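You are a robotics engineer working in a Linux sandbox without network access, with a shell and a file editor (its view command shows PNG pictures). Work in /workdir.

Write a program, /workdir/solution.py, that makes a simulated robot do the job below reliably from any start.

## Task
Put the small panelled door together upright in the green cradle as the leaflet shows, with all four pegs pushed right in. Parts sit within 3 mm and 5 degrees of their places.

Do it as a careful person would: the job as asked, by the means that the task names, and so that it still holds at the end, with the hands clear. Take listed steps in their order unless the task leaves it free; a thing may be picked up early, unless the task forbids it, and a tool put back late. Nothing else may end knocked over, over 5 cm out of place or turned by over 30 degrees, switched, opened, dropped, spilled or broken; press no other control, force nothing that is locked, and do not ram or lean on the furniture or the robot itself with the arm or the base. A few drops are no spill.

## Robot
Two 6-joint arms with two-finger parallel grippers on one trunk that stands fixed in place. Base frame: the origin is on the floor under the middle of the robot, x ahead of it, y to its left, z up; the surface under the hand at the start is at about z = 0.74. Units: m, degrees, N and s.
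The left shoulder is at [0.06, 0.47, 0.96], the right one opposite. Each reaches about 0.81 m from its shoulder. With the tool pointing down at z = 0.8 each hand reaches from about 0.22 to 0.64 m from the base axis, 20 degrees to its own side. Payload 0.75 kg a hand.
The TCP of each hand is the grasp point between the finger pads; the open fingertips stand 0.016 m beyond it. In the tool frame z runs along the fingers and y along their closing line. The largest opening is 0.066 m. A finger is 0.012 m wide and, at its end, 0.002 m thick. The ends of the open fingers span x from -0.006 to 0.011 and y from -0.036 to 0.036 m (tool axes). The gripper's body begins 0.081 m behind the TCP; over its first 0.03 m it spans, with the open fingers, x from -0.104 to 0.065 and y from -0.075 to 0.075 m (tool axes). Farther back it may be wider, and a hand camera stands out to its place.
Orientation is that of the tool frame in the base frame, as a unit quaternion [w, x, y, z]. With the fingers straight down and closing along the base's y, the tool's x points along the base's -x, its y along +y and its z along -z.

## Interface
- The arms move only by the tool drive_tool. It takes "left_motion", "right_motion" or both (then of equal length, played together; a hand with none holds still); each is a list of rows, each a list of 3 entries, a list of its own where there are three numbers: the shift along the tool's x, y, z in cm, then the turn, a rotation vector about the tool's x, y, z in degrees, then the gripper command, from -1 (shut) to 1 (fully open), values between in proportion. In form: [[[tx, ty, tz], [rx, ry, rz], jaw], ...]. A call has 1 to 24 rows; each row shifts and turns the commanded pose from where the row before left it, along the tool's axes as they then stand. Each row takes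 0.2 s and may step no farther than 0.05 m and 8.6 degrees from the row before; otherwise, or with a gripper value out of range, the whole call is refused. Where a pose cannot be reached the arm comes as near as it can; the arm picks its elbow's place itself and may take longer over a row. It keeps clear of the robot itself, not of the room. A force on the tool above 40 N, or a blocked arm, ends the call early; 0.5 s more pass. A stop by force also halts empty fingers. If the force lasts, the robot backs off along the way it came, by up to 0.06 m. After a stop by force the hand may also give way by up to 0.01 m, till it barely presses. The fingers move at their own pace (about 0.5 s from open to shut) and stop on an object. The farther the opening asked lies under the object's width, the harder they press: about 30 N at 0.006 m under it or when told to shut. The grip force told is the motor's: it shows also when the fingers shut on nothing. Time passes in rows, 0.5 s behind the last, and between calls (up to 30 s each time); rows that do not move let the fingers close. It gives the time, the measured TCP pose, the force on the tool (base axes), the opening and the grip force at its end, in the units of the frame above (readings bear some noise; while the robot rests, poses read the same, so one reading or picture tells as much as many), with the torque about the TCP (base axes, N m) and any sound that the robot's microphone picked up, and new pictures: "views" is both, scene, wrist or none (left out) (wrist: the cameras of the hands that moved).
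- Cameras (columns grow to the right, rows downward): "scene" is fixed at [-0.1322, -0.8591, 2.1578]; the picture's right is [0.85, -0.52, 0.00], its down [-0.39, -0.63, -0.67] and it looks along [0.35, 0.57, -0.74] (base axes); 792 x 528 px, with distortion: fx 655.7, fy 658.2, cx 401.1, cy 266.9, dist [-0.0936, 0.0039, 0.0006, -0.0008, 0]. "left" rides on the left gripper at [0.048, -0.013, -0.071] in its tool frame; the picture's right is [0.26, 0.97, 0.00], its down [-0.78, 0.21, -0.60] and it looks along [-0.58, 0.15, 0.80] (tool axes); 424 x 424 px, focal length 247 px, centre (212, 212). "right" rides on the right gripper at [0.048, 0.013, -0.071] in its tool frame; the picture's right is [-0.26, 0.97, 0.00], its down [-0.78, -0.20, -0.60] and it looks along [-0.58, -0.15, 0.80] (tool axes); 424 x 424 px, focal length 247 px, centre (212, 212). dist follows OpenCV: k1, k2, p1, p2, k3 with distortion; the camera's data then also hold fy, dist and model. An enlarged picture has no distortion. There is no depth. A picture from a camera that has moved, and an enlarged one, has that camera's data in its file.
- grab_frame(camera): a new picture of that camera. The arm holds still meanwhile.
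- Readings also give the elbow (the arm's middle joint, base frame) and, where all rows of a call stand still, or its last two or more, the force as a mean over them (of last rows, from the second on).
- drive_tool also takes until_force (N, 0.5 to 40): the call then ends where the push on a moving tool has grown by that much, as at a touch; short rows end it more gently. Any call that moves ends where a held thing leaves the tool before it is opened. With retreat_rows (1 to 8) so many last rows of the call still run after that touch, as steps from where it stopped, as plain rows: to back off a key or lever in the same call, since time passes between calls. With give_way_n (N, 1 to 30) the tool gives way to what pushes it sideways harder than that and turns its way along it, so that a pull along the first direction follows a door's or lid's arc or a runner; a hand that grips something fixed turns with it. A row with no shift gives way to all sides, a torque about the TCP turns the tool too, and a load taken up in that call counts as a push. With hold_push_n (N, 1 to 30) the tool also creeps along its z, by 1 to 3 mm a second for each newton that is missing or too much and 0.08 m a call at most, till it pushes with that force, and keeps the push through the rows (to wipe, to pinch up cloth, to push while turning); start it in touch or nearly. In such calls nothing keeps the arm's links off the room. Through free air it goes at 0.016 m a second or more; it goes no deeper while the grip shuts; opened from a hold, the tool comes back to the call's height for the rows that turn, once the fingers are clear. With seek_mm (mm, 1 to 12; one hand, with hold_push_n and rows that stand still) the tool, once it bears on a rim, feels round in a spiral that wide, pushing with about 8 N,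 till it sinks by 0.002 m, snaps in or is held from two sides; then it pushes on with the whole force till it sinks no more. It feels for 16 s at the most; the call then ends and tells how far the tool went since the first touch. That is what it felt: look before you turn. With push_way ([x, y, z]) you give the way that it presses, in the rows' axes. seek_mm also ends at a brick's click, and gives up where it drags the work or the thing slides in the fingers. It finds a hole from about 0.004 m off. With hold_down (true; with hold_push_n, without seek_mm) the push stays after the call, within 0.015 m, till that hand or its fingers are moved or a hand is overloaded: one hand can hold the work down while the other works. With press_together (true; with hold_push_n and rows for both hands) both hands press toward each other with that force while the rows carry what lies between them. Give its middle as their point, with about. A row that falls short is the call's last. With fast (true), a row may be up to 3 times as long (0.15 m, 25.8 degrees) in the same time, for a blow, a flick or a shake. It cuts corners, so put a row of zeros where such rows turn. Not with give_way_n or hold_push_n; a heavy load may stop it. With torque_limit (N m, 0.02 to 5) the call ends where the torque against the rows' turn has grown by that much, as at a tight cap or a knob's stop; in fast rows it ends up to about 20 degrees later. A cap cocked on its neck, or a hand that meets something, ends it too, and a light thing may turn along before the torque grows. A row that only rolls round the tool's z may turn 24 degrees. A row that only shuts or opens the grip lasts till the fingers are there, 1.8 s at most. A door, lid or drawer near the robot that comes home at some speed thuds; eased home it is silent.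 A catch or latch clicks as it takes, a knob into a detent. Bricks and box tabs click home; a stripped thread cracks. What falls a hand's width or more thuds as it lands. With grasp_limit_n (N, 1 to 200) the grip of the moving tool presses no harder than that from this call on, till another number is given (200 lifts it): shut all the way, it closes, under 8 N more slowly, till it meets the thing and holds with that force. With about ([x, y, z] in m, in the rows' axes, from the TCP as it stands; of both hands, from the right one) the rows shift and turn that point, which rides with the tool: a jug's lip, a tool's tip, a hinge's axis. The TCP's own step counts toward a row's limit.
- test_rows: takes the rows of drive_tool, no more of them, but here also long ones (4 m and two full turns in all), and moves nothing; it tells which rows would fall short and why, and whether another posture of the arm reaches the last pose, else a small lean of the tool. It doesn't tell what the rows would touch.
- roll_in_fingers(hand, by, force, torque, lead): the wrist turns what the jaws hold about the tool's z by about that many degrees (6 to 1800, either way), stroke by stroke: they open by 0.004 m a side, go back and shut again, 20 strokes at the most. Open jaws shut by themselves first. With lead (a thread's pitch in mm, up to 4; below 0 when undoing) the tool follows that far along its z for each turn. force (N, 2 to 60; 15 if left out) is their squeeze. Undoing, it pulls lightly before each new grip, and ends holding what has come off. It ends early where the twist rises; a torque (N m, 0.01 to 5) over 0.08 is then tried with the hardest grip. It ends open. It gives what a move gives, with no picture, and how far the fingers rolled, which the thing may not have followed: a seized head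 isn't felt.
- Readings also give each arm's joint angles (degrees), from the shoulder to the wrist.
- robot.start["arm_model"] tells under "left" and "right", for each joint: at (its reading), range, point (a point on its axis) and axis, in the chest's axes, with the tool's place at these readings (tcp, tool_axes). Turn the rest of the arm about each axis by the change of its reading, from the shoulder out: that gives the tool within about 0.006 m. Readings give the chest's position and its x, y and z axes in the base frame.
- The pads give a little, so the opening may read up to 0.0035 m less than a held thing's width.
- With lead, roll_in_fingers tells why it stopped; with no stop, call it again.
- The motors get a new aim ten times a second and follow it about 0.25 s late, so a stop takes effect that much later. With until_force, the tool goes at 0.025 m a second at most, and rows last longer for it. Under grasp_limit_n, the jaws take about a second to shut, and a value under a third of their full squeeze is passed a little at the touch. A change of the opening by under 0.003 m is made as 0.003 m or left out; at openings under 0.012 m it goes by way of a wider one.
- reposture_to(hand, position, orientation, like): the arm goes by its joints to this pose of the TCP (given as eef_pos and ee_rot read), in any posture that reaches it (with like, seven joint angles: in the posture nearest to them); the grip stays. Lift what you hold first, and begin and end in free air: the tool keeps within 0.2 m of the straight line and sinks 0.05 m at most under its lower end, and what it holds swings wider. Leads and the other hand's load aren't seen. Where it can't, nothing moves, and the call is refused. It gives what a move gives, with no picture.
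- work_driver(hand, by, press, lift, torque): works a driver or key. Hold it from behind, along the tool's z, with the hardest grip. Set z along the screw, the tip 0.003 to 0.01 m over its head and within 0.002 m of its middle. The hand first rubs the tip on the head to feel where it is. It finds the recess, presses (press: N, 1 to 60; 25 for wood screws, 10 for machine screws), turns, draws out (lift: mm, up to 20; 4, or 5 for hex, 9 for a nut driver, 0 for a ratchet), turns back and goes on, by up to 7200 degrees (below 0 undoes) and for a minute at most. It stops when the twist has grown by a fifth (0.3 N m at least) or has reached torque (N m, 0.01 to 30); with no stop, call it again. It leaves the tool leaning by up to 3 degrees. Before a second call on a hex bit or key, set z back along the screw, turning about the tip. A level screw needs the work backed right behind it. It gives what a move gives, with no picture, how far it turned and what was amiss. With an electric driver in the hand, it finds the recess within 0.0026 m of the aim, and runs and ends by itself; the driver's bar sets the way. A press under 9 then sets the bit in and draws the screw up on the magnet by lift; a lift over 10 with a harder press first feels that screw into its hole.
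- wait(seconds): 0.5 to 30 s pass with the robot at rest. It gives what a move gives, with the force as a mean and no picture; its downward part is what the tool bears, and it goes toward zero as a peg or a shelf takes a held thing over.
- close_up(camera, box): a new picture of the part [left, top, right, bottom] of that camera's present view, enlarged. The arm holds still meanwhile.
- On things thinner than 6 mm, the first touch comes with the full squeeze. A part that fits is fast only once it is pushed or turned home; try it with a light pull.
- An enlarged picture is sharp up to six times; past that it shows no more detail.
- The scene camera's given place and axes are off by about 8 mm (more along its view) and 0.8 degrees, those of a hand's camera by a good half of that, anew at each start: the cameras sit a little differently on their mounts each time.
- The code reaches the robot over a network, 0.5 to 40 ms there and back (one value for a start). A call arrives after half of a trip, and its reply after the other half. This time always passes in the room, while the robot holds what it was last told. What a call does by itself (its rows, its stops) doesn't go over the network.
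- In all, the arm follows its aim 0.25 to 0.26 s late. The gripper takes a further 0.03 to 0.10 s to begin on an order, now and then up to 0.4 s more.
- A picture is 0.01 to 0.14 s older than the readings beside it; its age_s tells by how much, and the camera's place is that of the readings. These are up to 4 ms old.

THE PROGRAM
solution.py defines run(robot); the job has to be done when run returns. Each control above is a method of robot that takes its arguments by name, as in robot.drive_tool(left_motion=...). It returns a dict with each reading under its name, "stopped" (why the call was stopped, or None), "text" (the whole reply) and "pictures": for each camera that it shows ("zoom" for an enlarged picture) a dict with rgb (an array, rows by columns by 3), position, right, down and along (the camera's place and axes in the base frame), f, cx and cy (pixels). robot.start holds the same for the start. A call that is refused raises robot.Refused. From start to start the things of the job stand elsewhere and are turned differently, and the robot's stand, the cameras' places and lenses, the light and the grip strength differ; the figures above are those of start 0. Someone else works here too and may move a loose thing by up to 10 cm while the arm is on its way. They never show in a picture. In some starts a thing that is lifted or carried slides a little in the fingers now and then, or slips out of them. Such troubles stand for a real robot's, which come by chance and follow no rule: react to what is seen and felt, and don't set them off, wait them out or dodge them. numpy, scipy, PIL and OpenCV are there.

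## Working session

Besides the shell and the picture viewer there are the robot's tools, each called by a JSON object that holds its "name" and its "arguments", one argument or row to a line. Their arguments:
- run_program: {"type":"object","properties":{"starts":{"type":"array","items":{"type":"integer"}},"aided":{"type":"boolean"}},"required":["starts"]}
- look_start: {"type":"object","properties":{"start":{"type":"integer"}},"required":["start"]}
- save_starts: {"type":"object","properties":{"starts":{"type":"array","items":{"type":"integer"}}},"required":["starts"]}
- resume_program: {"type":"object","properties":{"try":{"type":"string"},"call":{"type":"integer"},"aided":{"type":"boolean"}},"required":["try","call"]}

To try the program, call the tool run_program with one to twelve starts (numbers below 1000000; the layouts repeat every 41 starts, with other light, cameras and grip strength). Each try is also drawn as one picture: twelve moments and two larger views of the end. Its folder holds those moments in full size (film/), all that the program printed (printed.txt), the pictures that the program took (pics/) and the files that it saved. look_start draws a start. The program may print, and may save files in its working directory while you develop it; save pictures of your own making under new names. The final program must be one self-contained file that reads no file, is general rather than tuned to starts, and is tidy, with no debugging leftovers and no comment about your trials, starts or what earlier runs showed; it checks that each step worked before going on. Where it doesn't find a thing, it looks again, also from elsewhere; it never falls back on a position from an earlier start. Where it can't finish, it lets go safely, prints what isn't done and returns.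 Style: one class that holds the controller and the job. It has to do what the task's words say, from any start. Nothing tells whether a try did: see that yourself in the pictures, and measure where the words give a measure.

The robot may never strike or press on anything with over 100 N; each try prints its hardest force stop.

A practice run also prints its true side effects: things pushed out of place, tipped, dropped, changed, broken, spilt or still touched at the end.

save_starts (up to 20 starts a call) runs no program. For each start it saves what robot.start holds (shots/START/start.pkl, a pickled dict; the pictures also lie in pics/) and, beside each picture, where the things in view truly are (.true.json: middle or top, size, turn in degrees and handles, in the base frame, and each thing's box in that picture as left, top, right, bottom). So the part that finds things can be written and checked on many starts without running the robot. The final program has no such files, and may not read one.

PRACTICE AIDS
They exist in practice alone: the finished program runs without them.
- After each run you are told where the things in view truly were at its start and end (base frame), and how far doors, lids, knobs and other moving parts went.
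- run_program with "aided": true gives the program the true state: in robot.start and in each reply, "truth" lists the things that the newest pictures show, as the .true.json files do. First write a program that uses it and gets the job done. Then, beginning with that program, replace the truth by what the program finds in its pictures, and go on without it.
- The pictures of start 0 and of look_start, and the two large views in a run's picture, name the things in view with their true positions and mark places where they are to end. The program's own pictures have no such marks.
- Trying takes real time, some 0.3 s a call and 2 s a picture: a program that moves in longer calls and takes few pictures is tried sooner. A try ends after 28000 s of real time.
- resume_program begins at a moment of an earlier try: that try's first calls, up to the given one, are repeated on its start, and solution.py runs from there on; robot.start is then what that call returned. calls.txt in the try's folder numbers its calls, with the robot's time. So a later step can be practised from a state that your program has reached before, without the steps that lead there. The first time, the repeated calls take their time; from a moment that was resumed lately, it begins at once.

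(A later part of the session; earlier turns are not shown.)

```bash
cd /workdir/dev; cat src/c_vis.py src/d_ctl.py
```

```text
# ---------------------------------------------------------------- pictures

def view_of(picture):
    """A picture without distortion, its logarithm, and the camera's reported pose in the base frame."""
    rgb, f = picture['rgb'], picture['f']
    centre = np.array([picture['cx'], picture['cy']]) - 0.5
    if picture.get('dist') is not None:
        given, wanted = (np.array([[f, 0, centre[0]], [0, fy, centre[1]], [0, 0, 1]]) for fy in (picture['fy'], f))
        rgb = cv2.undistort(rgb, given, np.array(picture['dist'], float), None, wanted)
    axes = Rotation.from_matrix(np.array([picture['right'], picture['down'], picture['along']]).T).as_matrix()
    return Bag(rgb=rgb, image=cv2.GaussianBlur(np.log(rgb.astype(np.float32) + 20), (0, 0), 0.7), f=f, centre=centre,
               size=np.array(rgb.shape[1::-1]), reported=pose_of(axes, np.array(picture['position']) * 1000), maps={})


def project(view, points):
    """The pixels of points given in the camera's frame."""
    return view.centre + view.f * points[..., :2] / np.maximum(points[..., 2:], 1e-3)


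def image_normals(points, directions):
    along = unit(directions[..., :2] * points[..., 2:] - points[..., :2] * directions[..., 2:])
    return np.stack([-along[..., 1], along[..., 0]], -1)


def outline(view, shape, pose, step):
    """Points every step pixels along a shape's edges, for its pose in the camera's frame.

    Gives them with their directions in the shape's own frame, and the number of each one's edge.
    """
    edges, eye = [shape.edges], inv(pose)[:3, 3]
    for low, high, radius in shape.rods:
        side = radius * unit(np.array([-eye[1], eye[0], 0]))
        edges.append([[sign * side + [0, 0, z] for z in (low, high)] for sign in (1, -1)])
    edges = np.concatenate(edges)
    seen = apply(pose, edges)
    first, last = np.zeros(len(edges)), np.ones(len(edges))
    for border in ([view.f, 0, view.centre[0] - 3], [-view.f, 0, view.size[0] - 4 - view.centre[0]],
                   [0, view.f, view.centre[1] - 3], [0, -view.f, view.size[1] - 4 - view.centre[1]]):
        a, b = (seen @ border).T
        cross = a / np.where(a == b, 1e-9, a - b)
        first = np.where(a < 0, np.maximum(first, np.where(b < 0, 2, cross)), first)
        last = np.where((b < 0) & (a >= 0), np.minimum(last, cross), last)
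    start, end = (seen[:, 0] + t[:, None] * (seen[:, 1] - seen[:, 0]) for t in (first, last))
    length = norm(project(view, start) - project(view, end)) * (last > first)
    counts = (length / step + np.arange(len(edges)) * 0.618 % 0.9).astype(int)
    number = np.repeat(np.arange(len(edges)), counts)
    share = (np.arange(len(number)) - (np.cumsum(counts) - counts)[number] + 0.5) / counts[number]
    share = share * start[number, 2] / (share * start[number, 2] + (1 - share) * end[number, 2])
    directions = edges[number, 1] - edges[number, 0]
    share = first[number] + share * (last - first)[number]
    return edges[number, 0] + share[:, None] * directions, unit(directions), number


def find_edges(view, pixels, normals, radii):
    """How far along its normal the likeliest edge lies from each pixel, and whether there is one."""
    reach = int(np.ceil(radii.max()))
    steps = np.arange(-reach - 2, reach + 3)
    line = pixels[:, None] + steps[:, None] * normals[:, None]
    colour = 0
    for aside in range(-2, 3):
        spots = (line + aside * normals[:, None, ::-1] * [1, -1]).astype(np.float32)
        colour = colour + cv2.remap(view.image, spots[..., 0], spots[..., 1], cv2.INTER_LINEAR,
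                                    borderMode=cv2.BORDER_REPLICATE)
    slope = norm(colour[:, 2:] - colour[:, :-2]) / 10
    before, here, after, steps = slope[:, :-2], slope[:, 1:-1], slope[:, 2:], steps[2:-2]
    peaks = (here >= before) & (here > after) & (here > 0.02) & (abs(steps) <= radii[:, None] + 0.5)
    merit = peaks * np.sqrt(np.minimum(here, 0.3)) * np.exp(-0.5 * (steps / (0.6 * radii[:, None])) ** 2)
    best = (np.arange(len(merit)), merit.argmax(1))
    between = 0.5 * (before[best] - after[best]) / np.minimum(before[best] - 2 * here[best] + after[best], -1e-9)
    return steps[best[1]] + between, merit[best] > 0


def edge_maps(view, blur):
    """For eight directions, how much more of an edge there is near each pixel than is usual around it."""
    if blur not in view.maps:
        dx, dy = (cv2.Sobel(view.image, cv2.CV_32F, *order) / 8 for order in ((1, 0), (0, 1)))
        slopes = [norm(dx * np.cos(a) + dy * np.sin(a)).astype(np.float32) for a in np.arange(8) * np.pi / 8]
        maps = []
        for k, slope in enumerate(slopes):
            edge = np.clip(slope - slopes[k - 4] - 0.005, 0, 0.06) / 0.06
            edge = cv2.GaussianBlur(cv2.dilate(edge, np.ones((2 * int(blur / 2) + 1,) * 2)), (0, 0), blur * 0.7)
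            maps.append(np.pad(edge - 0.5 * cv2.blur(edge, (31, 31)), 1))
        view.maps[blur] = np.array(maps)
    return view.maps[blur]


def match(view, points, directions, poses, blur):
    """How well edge points fit the picture for each of many poses in the camera's frame."""
    maps, scores = edge_maps(view, blur), []
    points, directions = points.astype(np.float32), directions.astype(np.float32)
    for some in np.array_split(poses.astype(np.float32), 1 + len(poses) * len(points) // 300000):
        axes = some[:, :3, :3].transpose(0, 2, 1)
        seen, ahead = points @ axes + some[:, None, :3, 3], directions @ axes
        along = ahead[..., :2] * seen[..., 2:] - seen[..., :2] * ahead[..., 2:]
        way = np.rint(np.arctan2(along[..., 0], -along[..., 1]) * 8 / np.pi).astype(int) % 8
        pixels = np.clip(project(view, seen) + 1.5, 0, view.size + 1).astype(int)
        scores.append(maps[way, pixels[..., 1], pixels[..., 0]].mean(1))
    return np.concatenate(scores)


def hunt(view, points, directions, place, spread, random, count=3000):
    """The twist, of about the covariance spread, at which place(twists) makes the edge points fit best."""
    keep = random.permutation(len(points))[:250]
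    points, directions, root = points[keep], directions[keep], np.linalg.cholesky(spread)
    draws = random.normal(size=(count, 6)) * random.uniform(0.3, 1.5, (count, 1))
    moved = project(view, apply(place(draws[:100] @ root.T), points)) - project(view, apply(place(np.zeros(6)), points))
    pixels = np.median(norm(moved)) + 0.5
    for blur in [b for b in (8, 4) if b < pixels / 2.5] + [2, 1]:
        scores = match(view, points, directions, place(draws @ root.T), blur) - 0.001 * norm(draws) ** 2
        best = draws[np.argsort(-scores)[:40]]
        scatter = random.normal(size=(40, count // 60, 6)) * min(0.5, 0.8 * blur / pixels)
        draws = np.concatenate([best, (best[:, None] + scatter).reshape(-1, 6)])
    return best[0] @ root.T


# ---------------------------------------------------------------- the robot

TABLE_HEIGHT = 740.0
POINTING_DOWN = turn(Y, 180)
ROBOT_STAND = box(-400, 160, -700, 700, 0, 850)
MODEL_DOUBT = np.concatenate([six(25, 1.2), np.full(6, 3.0), six(3, 0.25)])
BACK_OFF, TAKING_SPARE, LEAVING_SPARE = 36.0, 5.0, 3.0
HANDOVER_COST = 2.0
ROW_UNITS = six(10, 1)
JOINT_SETS = np.array(list(itertools.product((0, 1), repeat=6))[1:])

# What each joint's aim must lie beyond its place, in degrees: a constant, a share of the gravity
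# torque, and the same two for the friction against its way of moving. These are learnt as it moves.
SLACK = np.array([[0, 0, 0.25, 0], [0.1, -0.2, 0.35, 0.06], [-0.2, -0.09, 0.3, 0.06],
                  [0, -0.8, 0.17, 0], [0, -0.65, 0.12, 0], [0, -0.5, 0.18, 0]])
SLACK_DOUBT = np.array([[0.1, 0.01, 0.08, 0.01], [0.2, 0.05, 0.12, 0.02], [0.2, 0.06, 0.1, 0.03],
                        [0.1, 0.3, 0.06, 0.05], [0.1, 0.2, 0.05, 0.05], [0.1, 0.3, 0.08, 0.05]])
SOFTNESS = np.array([1.33, 0.216, 0.25, 5.5, 1.55, 5.5])
TREMOR, TREMOR_LENGTH = six(0.55, 0.09), 4.5


class DoorBuilder:
    """Sees the kit, drives the two arms and does the job."""

    def __init__(self, robot):
        self.robot = robot
        self.random = np.random.default_rng(0)
        self.base, self.touched = np.eye(4), False
        self.parts = [Bag(kind=kind, shape=SHAPES[kind], pose=shift(x, y), arm=None, lost=False, fitted=kind == 'cradle', support=None)
                      for kind, x, y in [('board', 0, 0)] + KIT_PLACES]
        doubts = [six(1e-3, 1e-4) if part.kind == 'board' else
                  six((1.5, 1.5, 0.05), (0.03, 0.03, 0.6)) if 'rail' in part.kind else
                  six((0.4, 0.4, 0.05), (0.02, 0.02, 0.15)) if part.kind == 'cradle' else
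                  six((0.4, 0.4, 0.1), 0.5) for part in self.parts]
        self.spread = np.diag(np.concatenate(doubts) ** 2)
        for number, part in enumerate(self.parts):
            part.number, part.slots = number, slice(6 * number, 6 * number + 6)
        self.arms = []
        for name, side in (('left', 1), ('right', -1)):
            shoulder = np.add(robot.start['chest position'], robot.start['arm_model'][name]['point'][1]) * 1000
            self.arms.append(Bag(
                name=name, side=side, signs=np.array([-side, 1, 1, -side, 1, -side]), shoulder=shift(*shoulder),
                mount=camera_mount(side), model=np.zeros(18), spread=np.diag(MODEL_DOUBT ** 2), sightings=[],
                slack=SLACK.copy(), drift=np.zeros(6), slack_spread=np.eye(4) * SLACK_DOUBT[:, None] ** 2,
                jaw=FULL_OPENING, part=None, grip=None, in_step=False))
        self.read(robot.start)
        for arm in self.arms:
            arm.aim, arm.command = arm.q, forward(arm.q)

    # ------------------------------------------------------------ where the arms are

    def read(self, reply):
        """Takes in the readings; the finer tool pose sharpens the rounded joint angles."""
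        for arm in self.arms:
            q = np.array(reply[arm.name + '_joint angles'])[[0, 1, 3, 4, 5, 6]] * arm.signs
            rotation = Rotation.from_quat(np.roll(reply[arm.name + '_ee_rot'], -1)).as_matrix()
            told = inv(arm.shoulder) @ pose_of(rotation, np.array(reply[arm.name + '_eef_pos']) * 1000)
            weights = 1 / six(0.04, 0.035)
            system = np.vstack([jacobian(q) * weights[:, None], np.eye(6) / 0.03])
            misfit = np.concatenate([self.error(forward(q), told) * weights, np.zeros(6)])
            arm.q = q + np.linalg.lstsq(system, misfit, rcond=None)[0]
            arm.opening = reply[arm.name + '_grip_width'] * 1000
            if arm.part:
                arm.part.pose = self.tool(arm) @ arm.grip
        return reply

    @staticmethod
    def error(pose, goal, point=np.zeros(3)):
        """The shift of a point and the turn, in the common axes, that lead from a pose to a goal."""
        return np.concatenate([apply(goal, point) - apply(pose, point), twist_of(goal @ inv(pose))[3:]])

    def other(self, arm):
        return self.arms[arm is self.arms[0]]

    def root(self, arm, model=None):
        return self.base @ arm.shoulder @ motion((arm.model if model is None else model)[:6])

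    def tool(self, arm, q=None, model=None):
        """The true tool pose, by the arm's learnt base pose and joint offsets."""
        model = arm.model if model is None else model
        return self.root(arm, model) @ forward((arm.q if q is None else q) + model[6:12])

    def lens(self, arm, model=None):
        return arm.mount @ motion((arm.model if model is None else model)[12:])

    def joints(self, arm, tool):
        return inverse(inv(self.root(arm)) @ tool) - arm.model[6:12]

    def headroom(self, arm, tool):
        """The least distance of any joint from its limit at a tool pose; below 0 it is out of reach."""
        q = self.joints(arm, tool)
        room = np.minimum(q - JOINT_LOW, JOINT_HIGH - q)
        room[..., 2] = np.minimum(room[..., 2], room[..., 2] + arm.model[8])
        return room.min(-1)

    def calibrate(self, arm):
        """Fits the arm's base pose, joint offsets and camera mount to all its sightings of the board."""
        q, seen, weights = (np.array(column) for column in zip(*arm.sightings))

        def misfit(model):
            cameras = self.tool(arm, q, model) @ self.lens(arm, model)
            return (weights @ twist_of(inv(seen) @ cameras)[..., None])[..., 0]

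        trust = np.ones(len(q))
        for _ in range(4):
            now = misfit(arm.model)
            slopes = np.stack([misfit(arm.model + step) - now for step in np.diag(MODEL_DOUBT * 1e-4)], -1) * 1e4
            system = (slopes * trust[:, None, None]).reshape(-1, 18)
            spread = np.linalg.inv(system.T @ system + np.eye(18))
            change = -spread @ (system.T @ (now * trust[:, None]).ravel() + arm.model / MODEL_DOUBT)
            arm.model = arm.model + change * MODEL_DOUBT
            trust = 1 / np.sqrt(1 + (misfit(arm.model) ** 2).sum(1) / 20)
        arm.spread = spread * np.outer(MODEL_DOUBT, MODEL_DOUBT)

    # ------------------------------------------------------------ driving

    @staticmethod
    def tremor(q):
        """How much the motors' aims scatter, in degrees for each joint."""
        return norm(np.linalg.pinv(jacobian(q)) * TREMOR)

    def slack_terms(self, arm, q, way):
        torque = gravity(q, WEIGHTS[arm.part.kind] if arm.part else 0)
        way = way * np.maximum(0.15, 1 - self.tremor(q) * [0, 1.1, 1.3, 0, 0, 0])
        return np.stack(np.broadcast_arrays(1, torque, way, way * abs(torque)), -1)

    def aim_for(self, arm, q, way):
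        """The aim under which joints that move in the given ways (-1, 0 or 1) come to rest at q."""
        return q + (self.slack_terms(arm, q, way) * arm.slack).sum(-1) + arm.drift

    def learn_slack(self, arm, start, aim, way):
        """Updates the slack of the joints that were pulled along by an aim."""
        terms, noise = self.slack_terms(arm, arm.q, way), 0.08 ** 2 + self.tremor(arm.q) ** 2
        surprise = np.clip(aim - self.aim_for(arm, arm.q, way), -0.6, 0.6)
        for joint in np.flatnonzero(way):
            spread = arm.slack_spread[joint] + np.diag([0.01, 0, 0.005, 0]) ** 2
            gain = spread @ terms[joint] / (terms[joint] @ spread @ terms[joint] + noise[joint])
            arm.slack[joint] += gain * surprise[joint]
            arm.slack_spread[joint] = spread - np.outer(gain, terms[joint] @ spread)
            arm.drift[joint] += 0.6 * surprise[joint]

    def send(self, arm, aims, **options):
        """Plays joint aims as rows; tells whether they all ran."""
        chain = [arm.aim]
        for aim in aims:
            step = twist_of(inv(forward(chain[-1])) @ forward(aim))
            count = int(max(norm(step[:3]) / 44, np.degrees(norm(step[3:])) / 7.8)) + 1
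            chain.extend(np.linspace(chain[-1], aim, count + 1)[1:])
        rows, arm.aim = [], chain[-1]
        for pose in forward(np.array(chain[1:])):
            step = np.round(twist_of(inv(arm.command) @ pose) / ROW_UNITS, 2)
            arm.command = arm.command @ motion(step * ROW_UNITS)
            rows.append([step[:3].tolist(), step[3:].tolist(), round(2 * arm.jaw / FULL_OPENING - 1, 2)])
        for first in range(0, len(rows), 24):
            reply = self.read(self.robot.drive_tool(**{arm.name + '_motion': rows[first:first + 24]}, **options))
            if reply['stopped'] or 'short' in reply['text']:
                arm.aim, arm.command, arm.in_step = arm.q, forward(arm.q), False
                return False
        return True

    def follow(self, arm, path, pace, touching=False):
        """Leads the arm through joint angles at pace mm a row and leaves it resting without strain."""
        start, points = arm.q, [arm.q]
        for goal in path:
            step = twist_of(inv(forward(points[-1])) @ forward(goal))
            length = max(norm(step[:3]), 230 * norm(step[3:]), 0.4 * abs((goal - points[-1]) * JOINT_LEVER).max())
            points.extend(np.linspace(points[-1], goal, int(length / pace) + 2)[1:])
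        if pace > 6:
            points[-1:] = [points[-2] + share * (points[-1] - points[-2]) for share in (0.65, 0.9, 1)]
        points = np.array(points)
        steps = np.diff(points, axis=0)
        ways = np.sign(steps) * (abs(steps) > 0.002)
        arm.drift *= np.exp(-(1 + norm(steps * JOINT_LEVER).sum()) / TREMOR_LENGTH)
        aims = self.aim_for(arm, points, np.vstack([ways[:1], ways]))
        done = self.send(arm, [*aims, aims[-1], aims[-1], aims[-1] if touching else self.aim_for(arm, points[-1], 0)])
        travel = norm((arm.q - start) * JOINT_LEVER)
        self.touched |= touching
        if arm.part:
            self.loosen([arm.part], six(min(0.3, 0.04 + travel / 300), min(0.08, 0.01 + travel / 1000)), self.tool(arm))
        if done and not touching:
            self.learn_slack(arm, start, aims[-1], ways[-1] * ((points[-1] - start) * ways[-1] > 0))
        return done

    def line(self, arm, start, goal, point=np.zeros(3)):
        """Joint angles that take a point of the hand straight from one tool pose to another."""
        step = self.error(start, goal, point)
        shares = np.linspace(0, 1, int(norm(step[:3]) / 12 + norm(step[3:]) * 15) + 2)[1:, None]
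        about = apply(start, point)
        return self.joints(arm, shift(*about) @ motion(shares * step) @ shift(*-about) @ start)

    def glide(self, arm, goal, pace=5.0, point=np.zeros(3), touching=False):
        return self.follow(arm, self.line(arm, self.tool(arm), goal, point), pace, touching)

    def slopes(self, arm, point):
        """The twist of a point of the hand, in the common axes, per degree of each joint."""
        return np.kron(np.eye(2), self.root(arm)[:3, :3]) @ jacobian(arm.q + arm.model[6:12], point)

    def nudge(self, arm, goal, tolerance, point, touching=False):
        """Moves the fewest and finest joints that bring a point of the hand to a goal close by."""
        error = self.error(self.tool(arm), goal, point) / tolerance
        slopes = self.slopes(arm, point) / tolerance[:, None] * JOINT_SETS[:, None]
        squares = slopes.transpose(0, 2, 1) @ slopes
        nudges = np.linalg.solve(squares + 0.1 * np.eye(6), (error @ slopes)[..., None])
        left = ((error - (slopes @ nudges)[..., 0]) ** 2).sum(1) + 0.03 ** 2 * np.trace(squares, axis1=1, axis2=2)
        return self.follow(arm, [arm.q + nudges[left.argmin(), :, 0]], 1.5, touching)

    def settle(self, arm, goal, tolerance, point=np.zeros(3), rounds=4, touching=False):
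        """Nudges the arm until a point of the hand is within tolerance of a goal; tells whether it is."""
        for remaining in range(rounds, -1, -1):
            if abs(self.error(self.tool(arm), goal, point) / tolerance).max() < 1:
                return True
            if not remaining or not self.nudge(arm, goal, tolerance, point, touching):
                return False

    def set_jaw(self, arm, opening, **options):
        opening = float(np.clip(opening, 0, FULL_OPENING))
        if opening != arm.jaw:
            arm.jaw = opening
            self.send(arm, [arm.aim] * 4, **options)

    def get_in_step(self, arm, q):
        """Goes to joint angles by naming the pose outright, after which the robot's aim is known."""
        pose = arm.shoulder @ forward(q)
        self.read(self.robot.reposture_to(
            hand=arm.name, position=(pose[:3, 3] / 1000).tolist(), like=np.insert(q * arm.signs, 2, 0).tolist(),
            orientation=np.roll(Rotation.from_matrix(pose[:3, :3]).as_quat(), 1).tolist()))
        arm.aim, arm.command, arm.in_step = q, forward(q), True

    # ------------------------------------------------------------ finding a way

    def body(self, arm, q=None, opening=None, loaded=True):
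        """The blocks of the hand, the arm's links and the part it holds, for any stack of joint angles."""
        frames = self.root(arm) @ links((arm.q if q is None else q) + arm.model[6:12])
        hand = hand_blocks(arm.side, arm.opening if opening is None else opening)
        blocks = [apply(frames[..., 5, :, :], hand),
                  apply(frames[..., 2, :, :], [box(-36, 36, -42, 42, -40, FOREARM + 25)]),
                  apply(frames[..., 1, :, :], [box(-70, 40, -45, 45, 0, UPPER_ARM)])]
        if arm.part and loaded:
            blocks.append(apply(frames[..., 5, :, :] @ arm.grip, arm.part.shape.hull))
        return np.concatenate(blocks, -3)

    def things(self, without=()):
        """The blocks of the room and of all parts that no hand holds."""
        blocks = [apply(part.pose, part.shape.hull) for part in self.parts
                  if not part.arm and not part.lost and not any(part is item for item in without)]
        return np.concatenate([ROOM, apply(self.base, [ROBOT_STAND]), *blocks])

    def route(self, arm, goal, margin, count):
        """Joint angles that lead to a goal clear of everything, or None.

        Two trees grow from the ends toward count random places until they meet.
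        """
        fixed = np.concatenate([self.things(), self.body(self.other(arm))])
        ends = np.array([arm.q, goal])
        at_ends = clearance(self.body(arm, ends), fixed, margin)

        def length(a, b):
            return norm((a - b) * JOINT_LEVER)

        def free(q):
            needed = np.minimum(margin, (at_ends + 0.08 * np.maximum(length(q[:, None], ends) - 25, 0)).min(1)) - 1.5
            return clearance(self.body(arm, q), fixed, margin) >= np.maximum(needed, min(0.3, *at_ends))

        def between(a, b):
            return np.linspace(a, b, int(length(a, b) / 14) + 3)[1:-1]

        def passable(a, b):
            q = between(a, b)
            return free(q[np.linspace(0, len(q) - 1, 7).astype(int)[1:-1]]).all() and free(q).all()

        def straightened(way):
            farthest = next(k for k in range(len(way) - 1, 0, -1) if k == 1 or passable(way[0], way[k]))
            return way[:1] + (straightened(way[farthest:]) if farthest < len(way) - 1 else way[-1:])

        if passable(*ends):
            return [goal]
        share = np.clip(self.random.uniform(-0.7, 1.7, (count, 1)), 0, 1)
        lengths = self.random.uniform(40, 240, (2, count)) * (self.random.random((2, count)) < [[0.85], [0.5]])
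        offsets = self.random.uniform((-1, -0.5, -0.1), (0.2, 0.5, 1), (count, 3)).T * lengths[0]
        tools = shift(*offsets) @ self.tool(arm, arm.q + share * (goal - arm.q)) @ shift(z=-lengths[1] / 2)
        places = np.clip(self.joints(arm, tools), JOINT_LOW + [0, 0, 5, 0, 0, 0], JOINT_HIGH)
        trees, found = [[[end]] for end in ends], []
        for place in places[free(places)]:
            branches = []
            for tree in trees:
                branch = min(tree, key=lambda nodes: length(nodes[-1], place) + 25 * len(nodes))
                q = between(branch[-1], place)
                reached = np.argmin(np.append(free(q), False))
                if reached == len(q):
                    branches.append(branch + [place])
                    tree.append(branches[-1])
                elif reached > 6:
                    tree.append(branch + [q[reached - 4]])
            if len(branches) == 2:
                found.append(np.array(straightened(branches[0] + branches[1][-2::-1])))
            if len(found) == 4:
                break
        return min(found, key=lambda way: (length(way[1:], way[:-1]) + 150).sum())[1:] if found else None

    def move(self, arm, goal, give_way=True):
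        """Takes the arm through free air to joint angles; tells whether it got there."""
        margin = 20 if len(arm.sightings) > 2 else 55
        if not arm.in_step:
            self.get_in_step(arm, self.aim_for(arm, arm.q, 0))
        other = self.other(arm)
        give_way = give_way and not other.part
        in_the_way = clearance(self.body(arm, goal[None]), self.body(other), margin)[0] < margin
        path = None if in_the_way and give_way else self.route(arm, goal, margin, 150)
        if path is None and give_way:
            self.park(other, False)
        for share, count in ((1, 150), (0.6, 300), (0.4, 800)):
            path = self.route(arm, goal, margin * share, count) if path is None else path
        return path is not None and all(self.follow(arm, [q], 20 if arm.part else 30) for q in path)

    def rest_joints(self, arm):
        return inverse(shift(230, 20 * arm.side, 160) @ POINTING_DOWN)

    def park(self, arm, give_way=True):
        return abs(arm.q - self.rest_joints(arm)).max() < 3 or self.move(arm, self.rest_joints(arm), give_way)
```

```bash
cd /workdir/dev; cat src/e_see.py src/f_start.py src/g_plan.py
```

```text
    # ------------------------------------------------------------ seeing

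    def loosen(self, parts, doubt, about):
        """Adds doubt to the poses of parts, as one twist of the frame about that they all share."""
        carry = np.zeros((len(self.spread), 6))
        for part in parts:
            carry[part.slots] = adjoint(inv(part.pose) @ about)
        self.spread += carry @ np.diag(doubt ** 2) @ carry.T

    def allow_for_play(self):
        """After a touch, the cradle and all in it may have shifted."""
        door = [part for part in self.parts if part.fitted and not part.arm]
        self.loosen(door, six((0.6, 0.3, 0), (0, 0, 0.12)), door[0].pose)
        self.loosen(door[1:], six(0, (0, 0.3, 0)), door[0].pose @ shift(z=45))
        for part in door[1:]:
            self.loosen([part], PLAY[part.kind], part.pose)
        self.touched = False

    def suspect(self, part):
        """Allows for a part's having slid in the fingers or having been pushed."""
        if part.arm:
            self.loosen([part], six((5, 1, 5), (1.5, 6, 1.5)), self.tool(part.arm) @ shift(*FINGERTIP))
        else:
            self.loosen([part], UPSET[part.kind] if part.fitted else six((3, 3, 1), 2), part.pose)

    def place_part(self, part, pose, doubt=None):
        """Sets a part's pose; with a doubt, all that was known of it before is forgotten."""
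        part.pose = pose
        if part.arm:
            part.arm.grip = inv(self.tool(part.arm)) @ pose
        if doubt is not None:
            self.spread[part.slots, :] = self.spread[:, part.slots] = 0
            self.spread[part.slots, part.slots] = np.diag(doubt ** 2)

    def marks(self, view, camera, poses, wanted=None, step=6):
        """The edge points that a camera should see on the parts, each in its part's own frame."""
        present = [k for k, part in enumerate(self.parts) if not part.lost]
        columns = []
        for k in present if wanted is None else wanted:
            points, directions, edge = outline(view, self.parts[k].shape, inv(camera) @ poses[k], step)
            columns.append((points, directions, np.full(len(edge), k), edge + 1000 * k, apply(poses[k], points)))
        points, directions, owner, edge, places = (np.concatenate(column) for column in zip(*columns))
        solids = np.concatenate([apply(poses[k], self.parts[k].shape.blocks) for k in present])
        seen = ~hidden(camera[:3, 3], places, solids)
        for arm in self.arms:
            blocks = self.body(arm, loaded=False)
            blocks = blocks[:4] if norm(self.tool(arm)[:3, 3] - camera[:3, 3]) < 125 and arm.name == view.name else blocks
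            seen[seen] = ~hidden(camera[:3, 3], places[seen], blocks, 1.0)
        _, edge, counts = np.unique(edge[seen], return_inverse=True, return_counts=True)
        doubt = np.array([part.shape.doubt for part in self.parts])[owner[seen]]
        return Bag(points=points[seen], directions=directions[seen], owner=owner[seen], peers=counts[edge], doubt=doubt)

    def measure(self, view, camera, first, poses, marks, radius):
        """How far each mark lies from an edge of the picture, and how that changes with every pose."""
        to_view = inv(camera) @ poses[marks.owner]
        points = np.einsum('nij,nj->ni', to_view[:, :3, :3], marks.points) + to_view[:, :3, 3]
        normals = image_normals(points, np.einsum('nij,nj->ni', to_view[:, :3, :3], marks.directions))
        scale = view.f / points[:, 2]
        radii = np.clip(radius * scale, 1.5 + radius / 2, 14)
        offsets, found = find_edges(view, project(view, points), normals, radii)
        push = np.column_stack([normals, -(normals * points[:, :2]).sum(1) / points[:, 2]]) * scale[:, None]
        own = np.einsum('ni,nij->nj', push, to_view[:, :3, :3])
        slopes = np.zeros((len(points), len(poses) + 1, 6))
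        slopes[np.arange(len(points)), marks.owner] = np.column_stack([own, np.cross(marks.points, own)])
        to_first = inv(first) @ camera
        push = push @ to_first[:3, :3].T
        slopes[:, -1] = -np.column_stack([push, np.cross(apply(to_first, points), push)])
        shared = 0.15 ** 2 + (marks.doubt * scale) ** 2
        return (slopes.reshape(len(points), -1), offsets, found / (0.35 ** 2 + marks.peers * shared),
                np.sqrt((0.25 * radii) ** 2 + 3 * shared), marks.owner)

    def fit(self, views, reported, camera, doubt):
        """Fits the camera and all parts to pictures taken from one place. Nothing is stored yet.

        The camera is expected at camera, with the covariance doubt, when it reports its pose as reported.
        """
        before = np.array([part.pose for part in self.parts] + [camera])
        spread = np.pad(self.spread, (0, 6))
        spread[-6:, -6:] = doubt
        prior, change = np.linalg.inv(spread), np.zeros((len(before), 6))
        turns = [inv(reported) @ view.reported for view in views]
        if np.sqrt(np.trace(doubt[3:, 3:])) * views[0].f > 3:
            marks = self.marks(views[0], camera @ turns[0], before[:-1])
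            if len(marks.owner) > 20:
                poses = before[marks.owner]
                points = np.einsum('nij,nj->ni', poses[:, :3, :3], marks.points) + poses[:, :3, 3]
                change[-1] = hunt(views[0], points, np.einsum('nij,nj->ni', poses[:, :3, :3], marks.directions),
                                  lambda twists: inv(camera @ motion(twists) @ turns[0]), doubt, self.random, 5000)
        for k, part in enumerate(self.parts):
            if not part.lost and np.diag(self.spread)[part.slots] @ np.repeat([1, norm(part.shape.hull).max() ** 2 / 3], 3) > 6:
                eyes = camera @ motion(change[-1]) @ np.array(turns)
                choices = [(self.marks(view, eye, before[:-1], [k], 3), view, eye) for view, eye in zip(views, eyes)]
                marks, view, eye = max(choices, key=lambda choice: min(len(choice[0].owner), 120))
                if len(marks.owner) > 20:
                    change[k] = hunt(view, marks.points, marks.directions,
                                     lambda twists: inv(eye) @ part.pose @ motion(twists),
                                     self.spread[part.slots, part.slots], self.random)
        for stage, radius in enumerate((3, 2, 1.3, 0.9, 0.6, 0.4)):
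            poses = before @ motion(change)
            if stage in (0, 2):
                marks = [self.marks(view, poses[-1] @ turned_by, poses[:-1]) for view, turned_by in zip(views, turns)]
            columns = [self.measure(view, poses[-1] @ turned_by, poses[-1], poses[:-1], some, radius)
                       for view, turned_by, some in zip(views, turns, marks) if len(some.owner)]
            if not columns:
                return Bag(quality=0)
            slopes, offsets, weights, widths, owner = (np.concatenate(column) for column in zip(*columns))
            step = np.zeros(change.size)
            for _ in range(4):
                trust = weights / (1 + ((offsets - slopes @ step) / widths) ** 2) ** 2
                knowledge = slopes.T @ (slopes * trust[:, None]) + prior
                step = np.linalg.solve(knowledge, slopes.T @ (trust * offsets) - prior @ change.ravel())
            change += step.reshape(-1, 6)
        good = (weights > 0) & (abs(offsets - slopes @ step) < 1.4 * widths)
        counts = np.bincount(owner, minlength=len(self.parts))
        return Bag(poses=before @ motion(change), spread=np.linalg.inv(knowledge), quality=good.sum() / (len(good) + 10),
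                   support=np.bincount(owner, good, len(self.parts)) / np.maximum(counts, 1), counts=counts)

    def adopt(self, result):
        self.spread = result.spread[:-6, :-6].copy()
        for part, pose, support, count in zip(self.parts, result.poses, result.support, result.counts):
            self.place_part(part, pose)
            part.support = support if count >= 10 else None

    def picture(self, name, window=None):
        if window is None:
            view = view_of(self.robot.grab_frame(camera=name)['pictures'][name])
        else:
            view = view_of(self.robot.close_up(camera=name, box=window)['pictures']['zoom'])
        view.name = name
        return view

    def look(self, arm, spots=(), field=70, wide=True, focus=()):
        """Takes a picture and close-ups, field mm across, of spots, and updates all that they show."""
        if self.touched:
            self.allow_for_play()
        views = [self.picture(arm.name)] if wide else []
        camera = self.tool(arm) @ self.lens(arm)
        for spot in apply(inv(camera), np.reshape(spots, (-1, 3))):
            half = int(np.clip(field / 2 * WRIST_FOCUS / spot[2], 36, 150))
            u, v = np.clip(WRIST_SIZE / 2 + WRIST_FOCUS * spot[:2] / spot[2], half, WRIST_SIZE - half).astype(int).tolist()
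            views.append(self.picture(arm.name, [u - half, v - half, u + half, v + half]))
        slopes = np.array([twist_of(inv(camera) @ self.tool(arm, model=model) @ self.lens(arm, model))
                           for model in arm.model + np.diag(MODEL_DOUBT * 1e-4)]).T / (MODEL_DOUBT * 1e-4)
        doubt = slopes @ arm.spread @ slopes.T + np.diag(six(0.5, 0.1) ** 2)
        reported, result = arm.shoulder @ forward(arm.q) @ arm.mount, Bag(quality=0)
        for widening in (0, 1) if len(arm.sightings) > 5 else (1, 1.5):
            if result.quality < 0.8:
                attempt = self.fit(views, reported, camera, doubt + np.diag(six(6, 1.5) * widening) ** 2)
                result = attempt if attempt.quality > result.quality + 0.02 else result
        weak = [part for part in focus if result.quality and result.support[part.number] < 0.7
                and result.counts[part.number] >= 10]
        while weak:
            known = self.spread.copy()
            for part in weak:
                self.suspect(part)
            attempt, self.spread = self.fit(views, reported, result.poses[-1], doubt), known
            better = [part for part in weak if attempt.quality > result.quality
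                      and attempt.support[part.number] > max(0.55, result.support[part.number] + 0.1)]
            if len(better) == len(weak):
                result = attempt
                break
            weak = better
        if result.quality < 0.55:
            return False
        self.adopt(result)
        if wide and result.counts[:2].sum() > 80:
            spread = result.spread[-6:, -6:] + np.diag(six(0.2, 0.04) ** 2)
            arm.sightings.append((arm.q, result.poses[-1], np.linalg.inv(np.linalg.cholesky(spread))))
            self.calibrate(arm)
        return True

    def viewpoint(self, arm, spots, heading, dip, distance=190, roll=None, keep_clear=(), stiff=1.0):
        """Joint angles from which the hand's camera sees spots, as nearly along a direction as it can."""
        spots, count = np.reshape(spots, (-1, 3)), 2500
        scatter = self.random.normal(size=(3, count)) * self.random.uniform(0.2, 1.6, count)
        headings, dips = heading + 25 * scatter[0], np.clip(dip + 20 * scatter[1], -10, 89)
        distances, rolls = distance * np.exp(0.4 * abs(scatter[2]) - 0.1), self.random.uniform(-180, 180, count)
        cameras = (shift(*spots.mean(0)) @ turn(Z, headings) @ turn(Y, 90 + dips) @ turn(Z, rolls + 90)
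                   @ shift(z=-distances) @ turn(X, -self.random.uniform(12, 30, count)))
        tools = cameras @ inv(self.lens(arm))
        q = self.joints(arm, tools)
        costs = ((stiff * (headings - heading) * np.cos(np.radians(dip)) / 12) ** 2 + ((dips - dip) / 15) ** 2
                 + (distances / 110) ** 2 / (distance / 190) ** 2 + norm((q - arm.q) * JOINT_LEVER) / 500
                 + (0 if roll is None else ((rolls - roll) / 15) ** 2))
        reachable = np.flatnonzero(self.headroom(arm, tools) > 2)
        order = reachable[np.argsort(costs[reachable])]
        others = np.concatenate([self.things(), self.body(self.other(arm))])
        fixed, margin = np.concatenate([others, *keep_clear]), 22 if len(arm.sightings) > 2 else 55
        for some in np.array_split(order, len(order) // 40 + 1):
            for k in some[clearance(self.body(arm, q[some]), fixed, margin) >= margin]:
                eye = cameras[k, :3, 3]
                targets = spots + 28 * unit(eye - spots)
                if not hidden(eye, targets, np.concatenate([others, self.body(arm, q[k])[:4]]), 3).any():
                    return q[k]
        return None

    def find_board(self, view):
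        """Seeks the green cradle in a picture and checks the whole kit around it; tells whether it is there."""
        hue, saturation, value = cv2.split(cv2.cvtColor(cv2.blur(view.rgb, (3, 3)), cv2.COLOR_RGB2HSV))
        green = (hue > 30) & (hue < 95) & (saturation > 35) & (value > 15)
        count, labels, stats, _ = cv2.connectedComponentsWithStats(green.astype(np.uint8))
        for label in 1 + np.argsort(-stats[1:, cv2.CC_STAT_AREA])[:4]:
            rays = np.column_stack([(np.argwhere(labels == label)[:, ::-1] - view.centre) / view.f,
                                    np.ones(stats[label, cv2.CC_STAT_AREA])]) @ view.reported[:3, :3].T
            eye = view.reported[:3, 3]
            spots = (eye + rays * (TABLE_HEIGHT + 65 - eye[2]) / rays[:, 2:])[:, :2]
            centre, sides, angle = cv2.minAreaRect(spots.astype(np.float32))
            if not 150 < max(sides) < 450:
                continue
            yaw = (angle + (90 if sides[0] > sides[1] else 0) + 90) % 180 - 90
            guess = shift(*centre, TABLE_HEIGHT + 19) @ turn(Z, yaw)
            self.base = inv(guess)
            camera = self.base @ view.reported
            carry = adjoint(inv(camera))
            doubt = carry @ np.diag(six((12, 20, 15), (0.8, 0.8, 4)) ** 2) @ carry.T
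            result = self.fit([view], view.reported, camera, doubt)
            if result.quality > 0.6:
                found = view.reported @ inv(result.poses[-1])
                sight = found[:3, 3] - eye
                place = eye + sight * (TABLE_HEIGHT + 19 - eye[2]) / sight[2]
                self.base = inv(shift(*place) @ turn(Z, np.degrees(twist_of(found)[5])))
                self.scene = result.poses[-1]
                return True
        return False

    # ------------------------------------------------------------ getting to know the place

    def clear_the_view(self):
        """Lifts both hands and takes them to their own sides."""
        for arm in self.arms:
            tool = self.tool(arm)
            self.glide(arm, shift(min(0, 300 - tool[X, 3]), 0, max(0, 1120 - tool[Z, 3])) @ tool, 25)
            self.get_in_step(arm, self.rest_joints(arm))

    def locate_kit(self):
        if self.find_board(self.picture('scene')):
            return True
        for arm, heading, dip in itertools.product(self.arms, (-45, -15, -75), (45, 60)):
            camera = arm.shoulder @ shift(200, -80 * arm.side, 260) @ turn(Z, heading * arm.side) @ turn(Y, 105 + dip)
            self.get_in_step(arm, inverse(inv(arm.shoulder) @ camera @ turn(Z, 90) @ inv(arm.mount)))
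            found = self.find_board(self.picture(arm.name))
            self.get_in_step(arm, self.rest_joints(arm))
            if found:
                return True
        return False

    def survey(self, arm):
        """Looks at the kit from all round until the arm's own errors are known."""
        tour = [((-50, 90, 20), -30, 60, 0, 330), ((-30, 150, 50), 0, 40, -30, 300), ((-20, 220, 40), 15, 60, 70, 280),
                ((-50, 60, 20), -40, 75, -90, 240), ((-40, 20, 40), -80, 55, 170, 240), ((0, 60, 60), -80, 25, 20, 220),
                ((-20, 60, 50), -20, 20, 0, 220)]
        for number, ((x, y, z), heading, dip, roll, distance) in enumerate(tour * 2):
            if number >= len(tour) and len(arm.sightings) >= len(tour) - 1:
                break
            q = self.viewpoint(arm, (x, y * arm.side, z), heading * arm.side, dip, distance, roll * arm.side)
            if q is not None and self.move(arm, q):
                self.look(arm)
        return self.park(arm) and len(arm.sightings) >= 5


    # ------------------------------------------------------------ choosing a grip

    @staticmethod
    def twins(part):
        """The turns after which a part looks the same."""
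        return turn(Z, np.arange(0, 360, {'peg': 22.5, 'stile': 360}.get(part.kind, 180)))

    def rate(self, arm, part, tools, width, strokes, spare):
        """The costs of taking or leaving a part with given tool poses; infinite where that can't be done.

        The part must be able to make the strokes from there, and the fingers to open by spare on each side.
        """
        costs, some, fixed = np.zeros(len(tools)), np.arange(len(tools)), self.things([part])
        room, gaps = np.full(len(tools), np.inf), np.full(len(tools), 8.0)
        stations = [(np.eye(4), shift(z=-back), width + 2 * spare) for back in (0, BACK_OFF / 2, BACK_OFF)]
        stations += [(stroke, np.eye(4), width) for stroke in strokes]
        for stroke, back, _ in stations:
            room[some] = np.minimum(room[some], self.headroom(arm, stroke @ tools[some] @ back))
            some = some[room[some] > 1]
        q = self.joints(arm, tools[some])
        costs[some] = 4 / (room[some] + 1) + abs(q[:, 3]) / 200 + (q[:, 5] / 200) ** 2 + (np.maximum(0, 55 - q[:, 2]) / 18) ** 2
        for stroke, back, opening in stations:
            blocks = self.body(arm, self.joints(arm, stroke @ tools[some] @ back), opening, False)[:, :-1]
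            gaps[some] = np.minimum(gaps[some], clearance(blocks, fixed, 8))
            some = some[gaps[some] > 0.8]
        return np.where((room > 1) & (gaps > 0.8), costs + 3 / (gaps + 0.5), np.inf)

    def rate_grips(self, arm, part, poses, strokes, spare, extra=0.0):
        """For every grip of a part: its cost at the best of some poses of the part, and that pose's number."""
        costs = np.concatenate([
            self.rate(arm, part, (poses[:, None] @ family.tools).reshape(-1, 4, 4), family.width, strokes, spare)
            .reshape(len(poses), -1) for family in GRIPS[part.kind]], 1) + np.reshape(extra, (-1, 1))
        return costs.min(0), costs.argmin(0)

    def rate_taking(self, arm, part):
        twins = self.twins(part) if part.kind == 'peg' else np.eye(4)[None]
        costs, best = self.rate_grips(arm, part, part.pose @ twins, [shift(z=self.lift_height(part))], TAKING_SPARE)
        return costs, twins[best]

    def rate_leaving(self, arm, part, step):
        way = step.seat() @ np.array(step.way)
        lifts, twins = grid(step.releases, range(len(self.twins(part))))
        twins = self.twins(part)[twins.astype(int)]
        costs, best = self.rate_grips(arm, part, way[-1] @ shift(z=lifts) @ twins, way[:-1] @ inv(way[-1]),
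                                      LEAVING_SPARE, lifts / 4)
        tips = apply(twins[best] @ np.concatenate([family.tools for family in GRIPS[part.kind]]), FINGERTIP)
        costs += np.concatenate([family.costs + (0 if step.width in (None, family.width) else np.inf)
                                 for family in GRIPS[part.kind]])
        return costs + (norm(tips[:, :2]) / 35) ** 2 + abs(tips[:, Z]) / 60, twins[best], lifts[best]

    def lift_height(self, part):
        """How far a part must rise to be free of its rack or its joints."""
        corners = apply(part.pose, part.shape.hull)
        heights = np.arange(0, 200, 4.0)
        gaps = clearance(apply(shift(z=heights), corners), self.things([part]), 6)
        return heights[np.argmax(gaps >= 6)] + 4

    def plan(self, part, step):
        """Chooses who takes a part and who fits it, with which grips, and where it changes hands."""
        tools = np.concatenate([family.tools for family in GRIPS[part.kind]])
        widths = np.concatenate([[family.width] * len(family.tools) for family in GRIPS[part.kind]])
        taking = [self.rate_taking(arm, part) for arm in self.arms]
        leaving = [self.rate_leaving(arm, part, step) for arm in self.arms]
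        plans = []
        for arm, (take, first), (leave, last, lift) in zip(self.arms, taking, leaving):
            k = np.argmin(take + leave)
            plans.append(Bag(cost=take[k] + leave[k], holds=[(arm, first[k] @ tools[k], widths[k])], meeting=None,
                             twin=last[k] @ inv(first[k]), lift=lift[k]))
        for giver, (take, _), (leave, last, lift) in zip(self.arms, taking, leaving[::-1]):
            if part.kind != 'peg' and take.min() + leave.min() + HANDOVER_COST < min(plan.cost for plan in plans):
                cost, i, j, meeting = self.plan_meeting(giver, part, tools, widths, take, leave)
                plans.append(Bag(cost=cost + HANDOVER_COST, meeting=meeting, twin=last[j], lift=lift[j],
                                 holds=[(giver, tools[i], widths[i]), (self.other(giver), tools[j], widths[j])]))
        best = min(plans, key=lambda plan: plan.cost)
        return best if np.isfinite(best.cost) else None

    def plan_meeting(self, giver, part, tools, widths, take, leave):
        """The cheapest pair of grips that two hands can have on a part at once, and a pose to meet at."""
        taker, middle = self.other(giver), part.shape.hull.reshape(-1, 3).mean(0)
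        take = take + np.concatenate([family.costs for family in GRIPS[part.kind]])
        givers, takers = (np.argsort(costs)[:min(count, np.isfinite(costs).sum())] for costs, count in ((take, 700), (leave, 16)))

        def hands(arm, some):
            blocks = np.array([hand_blocks(arm.side, width + 2 * TAKING_SPARE) for width in widths[some]])
            return np.concatenate([np.einsum('nij,nbcj->nbci', poses[:, :3, :3], blocks) + poses[:, None, None, :3, 3]
                                   for poses in (tools[some], tools[some] @ shift(z=-BACK_OFF))], 1)

        giving = hands(giver, givers)
        gaps = np.array([clearance(giving, taking, 40) for taking in hands(taker, takers)]).T
        pairs = np.where(gaps > 12, take[givers, None] + leave[takers] + 60 / (gaps + 1), np.inf)
        keep = np.argsort(pairs.min(1))[:120]
        givers, pairs, count = givers[keep], pairs[keep], 500
        places = apply(self.base, self.random.normal((330, 0, 1020), (35, 40, 40), (count, 3)))
        leans = self.random.normal(0, 18, (2, count))
        meetings = (shift(*places.T) @ turn(X, leans[0]) @ turn(Y, leans[1])
                    @ turn(Z, self.random.uniform(0, 360, count)) @ shift(*-middle))
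        strain = []
        for arm, some in ((giver, givers), (taker, takers)):
            poses = meetings @ tools[some, None]
            room = np.minimum(self.headroom(arm, poses), self.headroom(arm, poses @ shift(z=-60)))
            strain.append(np.where(room > 3, 12 / np.maximum(room, 1) + abs(self.joints(arm, poses)[..., 5]) / 300, np.inf))
        costs = pairs[..., None] + strain[0][:, None] + strain[1] + norm(leans.T) / 60
        for i, j, k in zip(*np.unravel_index(np.argsort(costs, None)[:200], costs.shape)):
            bodies = [self.body(arm, self.joints(arm, meetings[k] @ tools[n] @ shift(z=np.array([0, -60]))), widths[n] + 10, False)
                      for arm, n in ((giver, givers[i]), (taker, takers[j]))]
            if (clearance(bodies[0], bodies[1][0], 12).min() >= 12
                    and clearance(np.concatenate(bodies), self.things([part]), 25).min() >= 25):
                return costs[i, j, k], givers[i], takers[j], meetings[k]
        return np.inf, 0, 0, None
```

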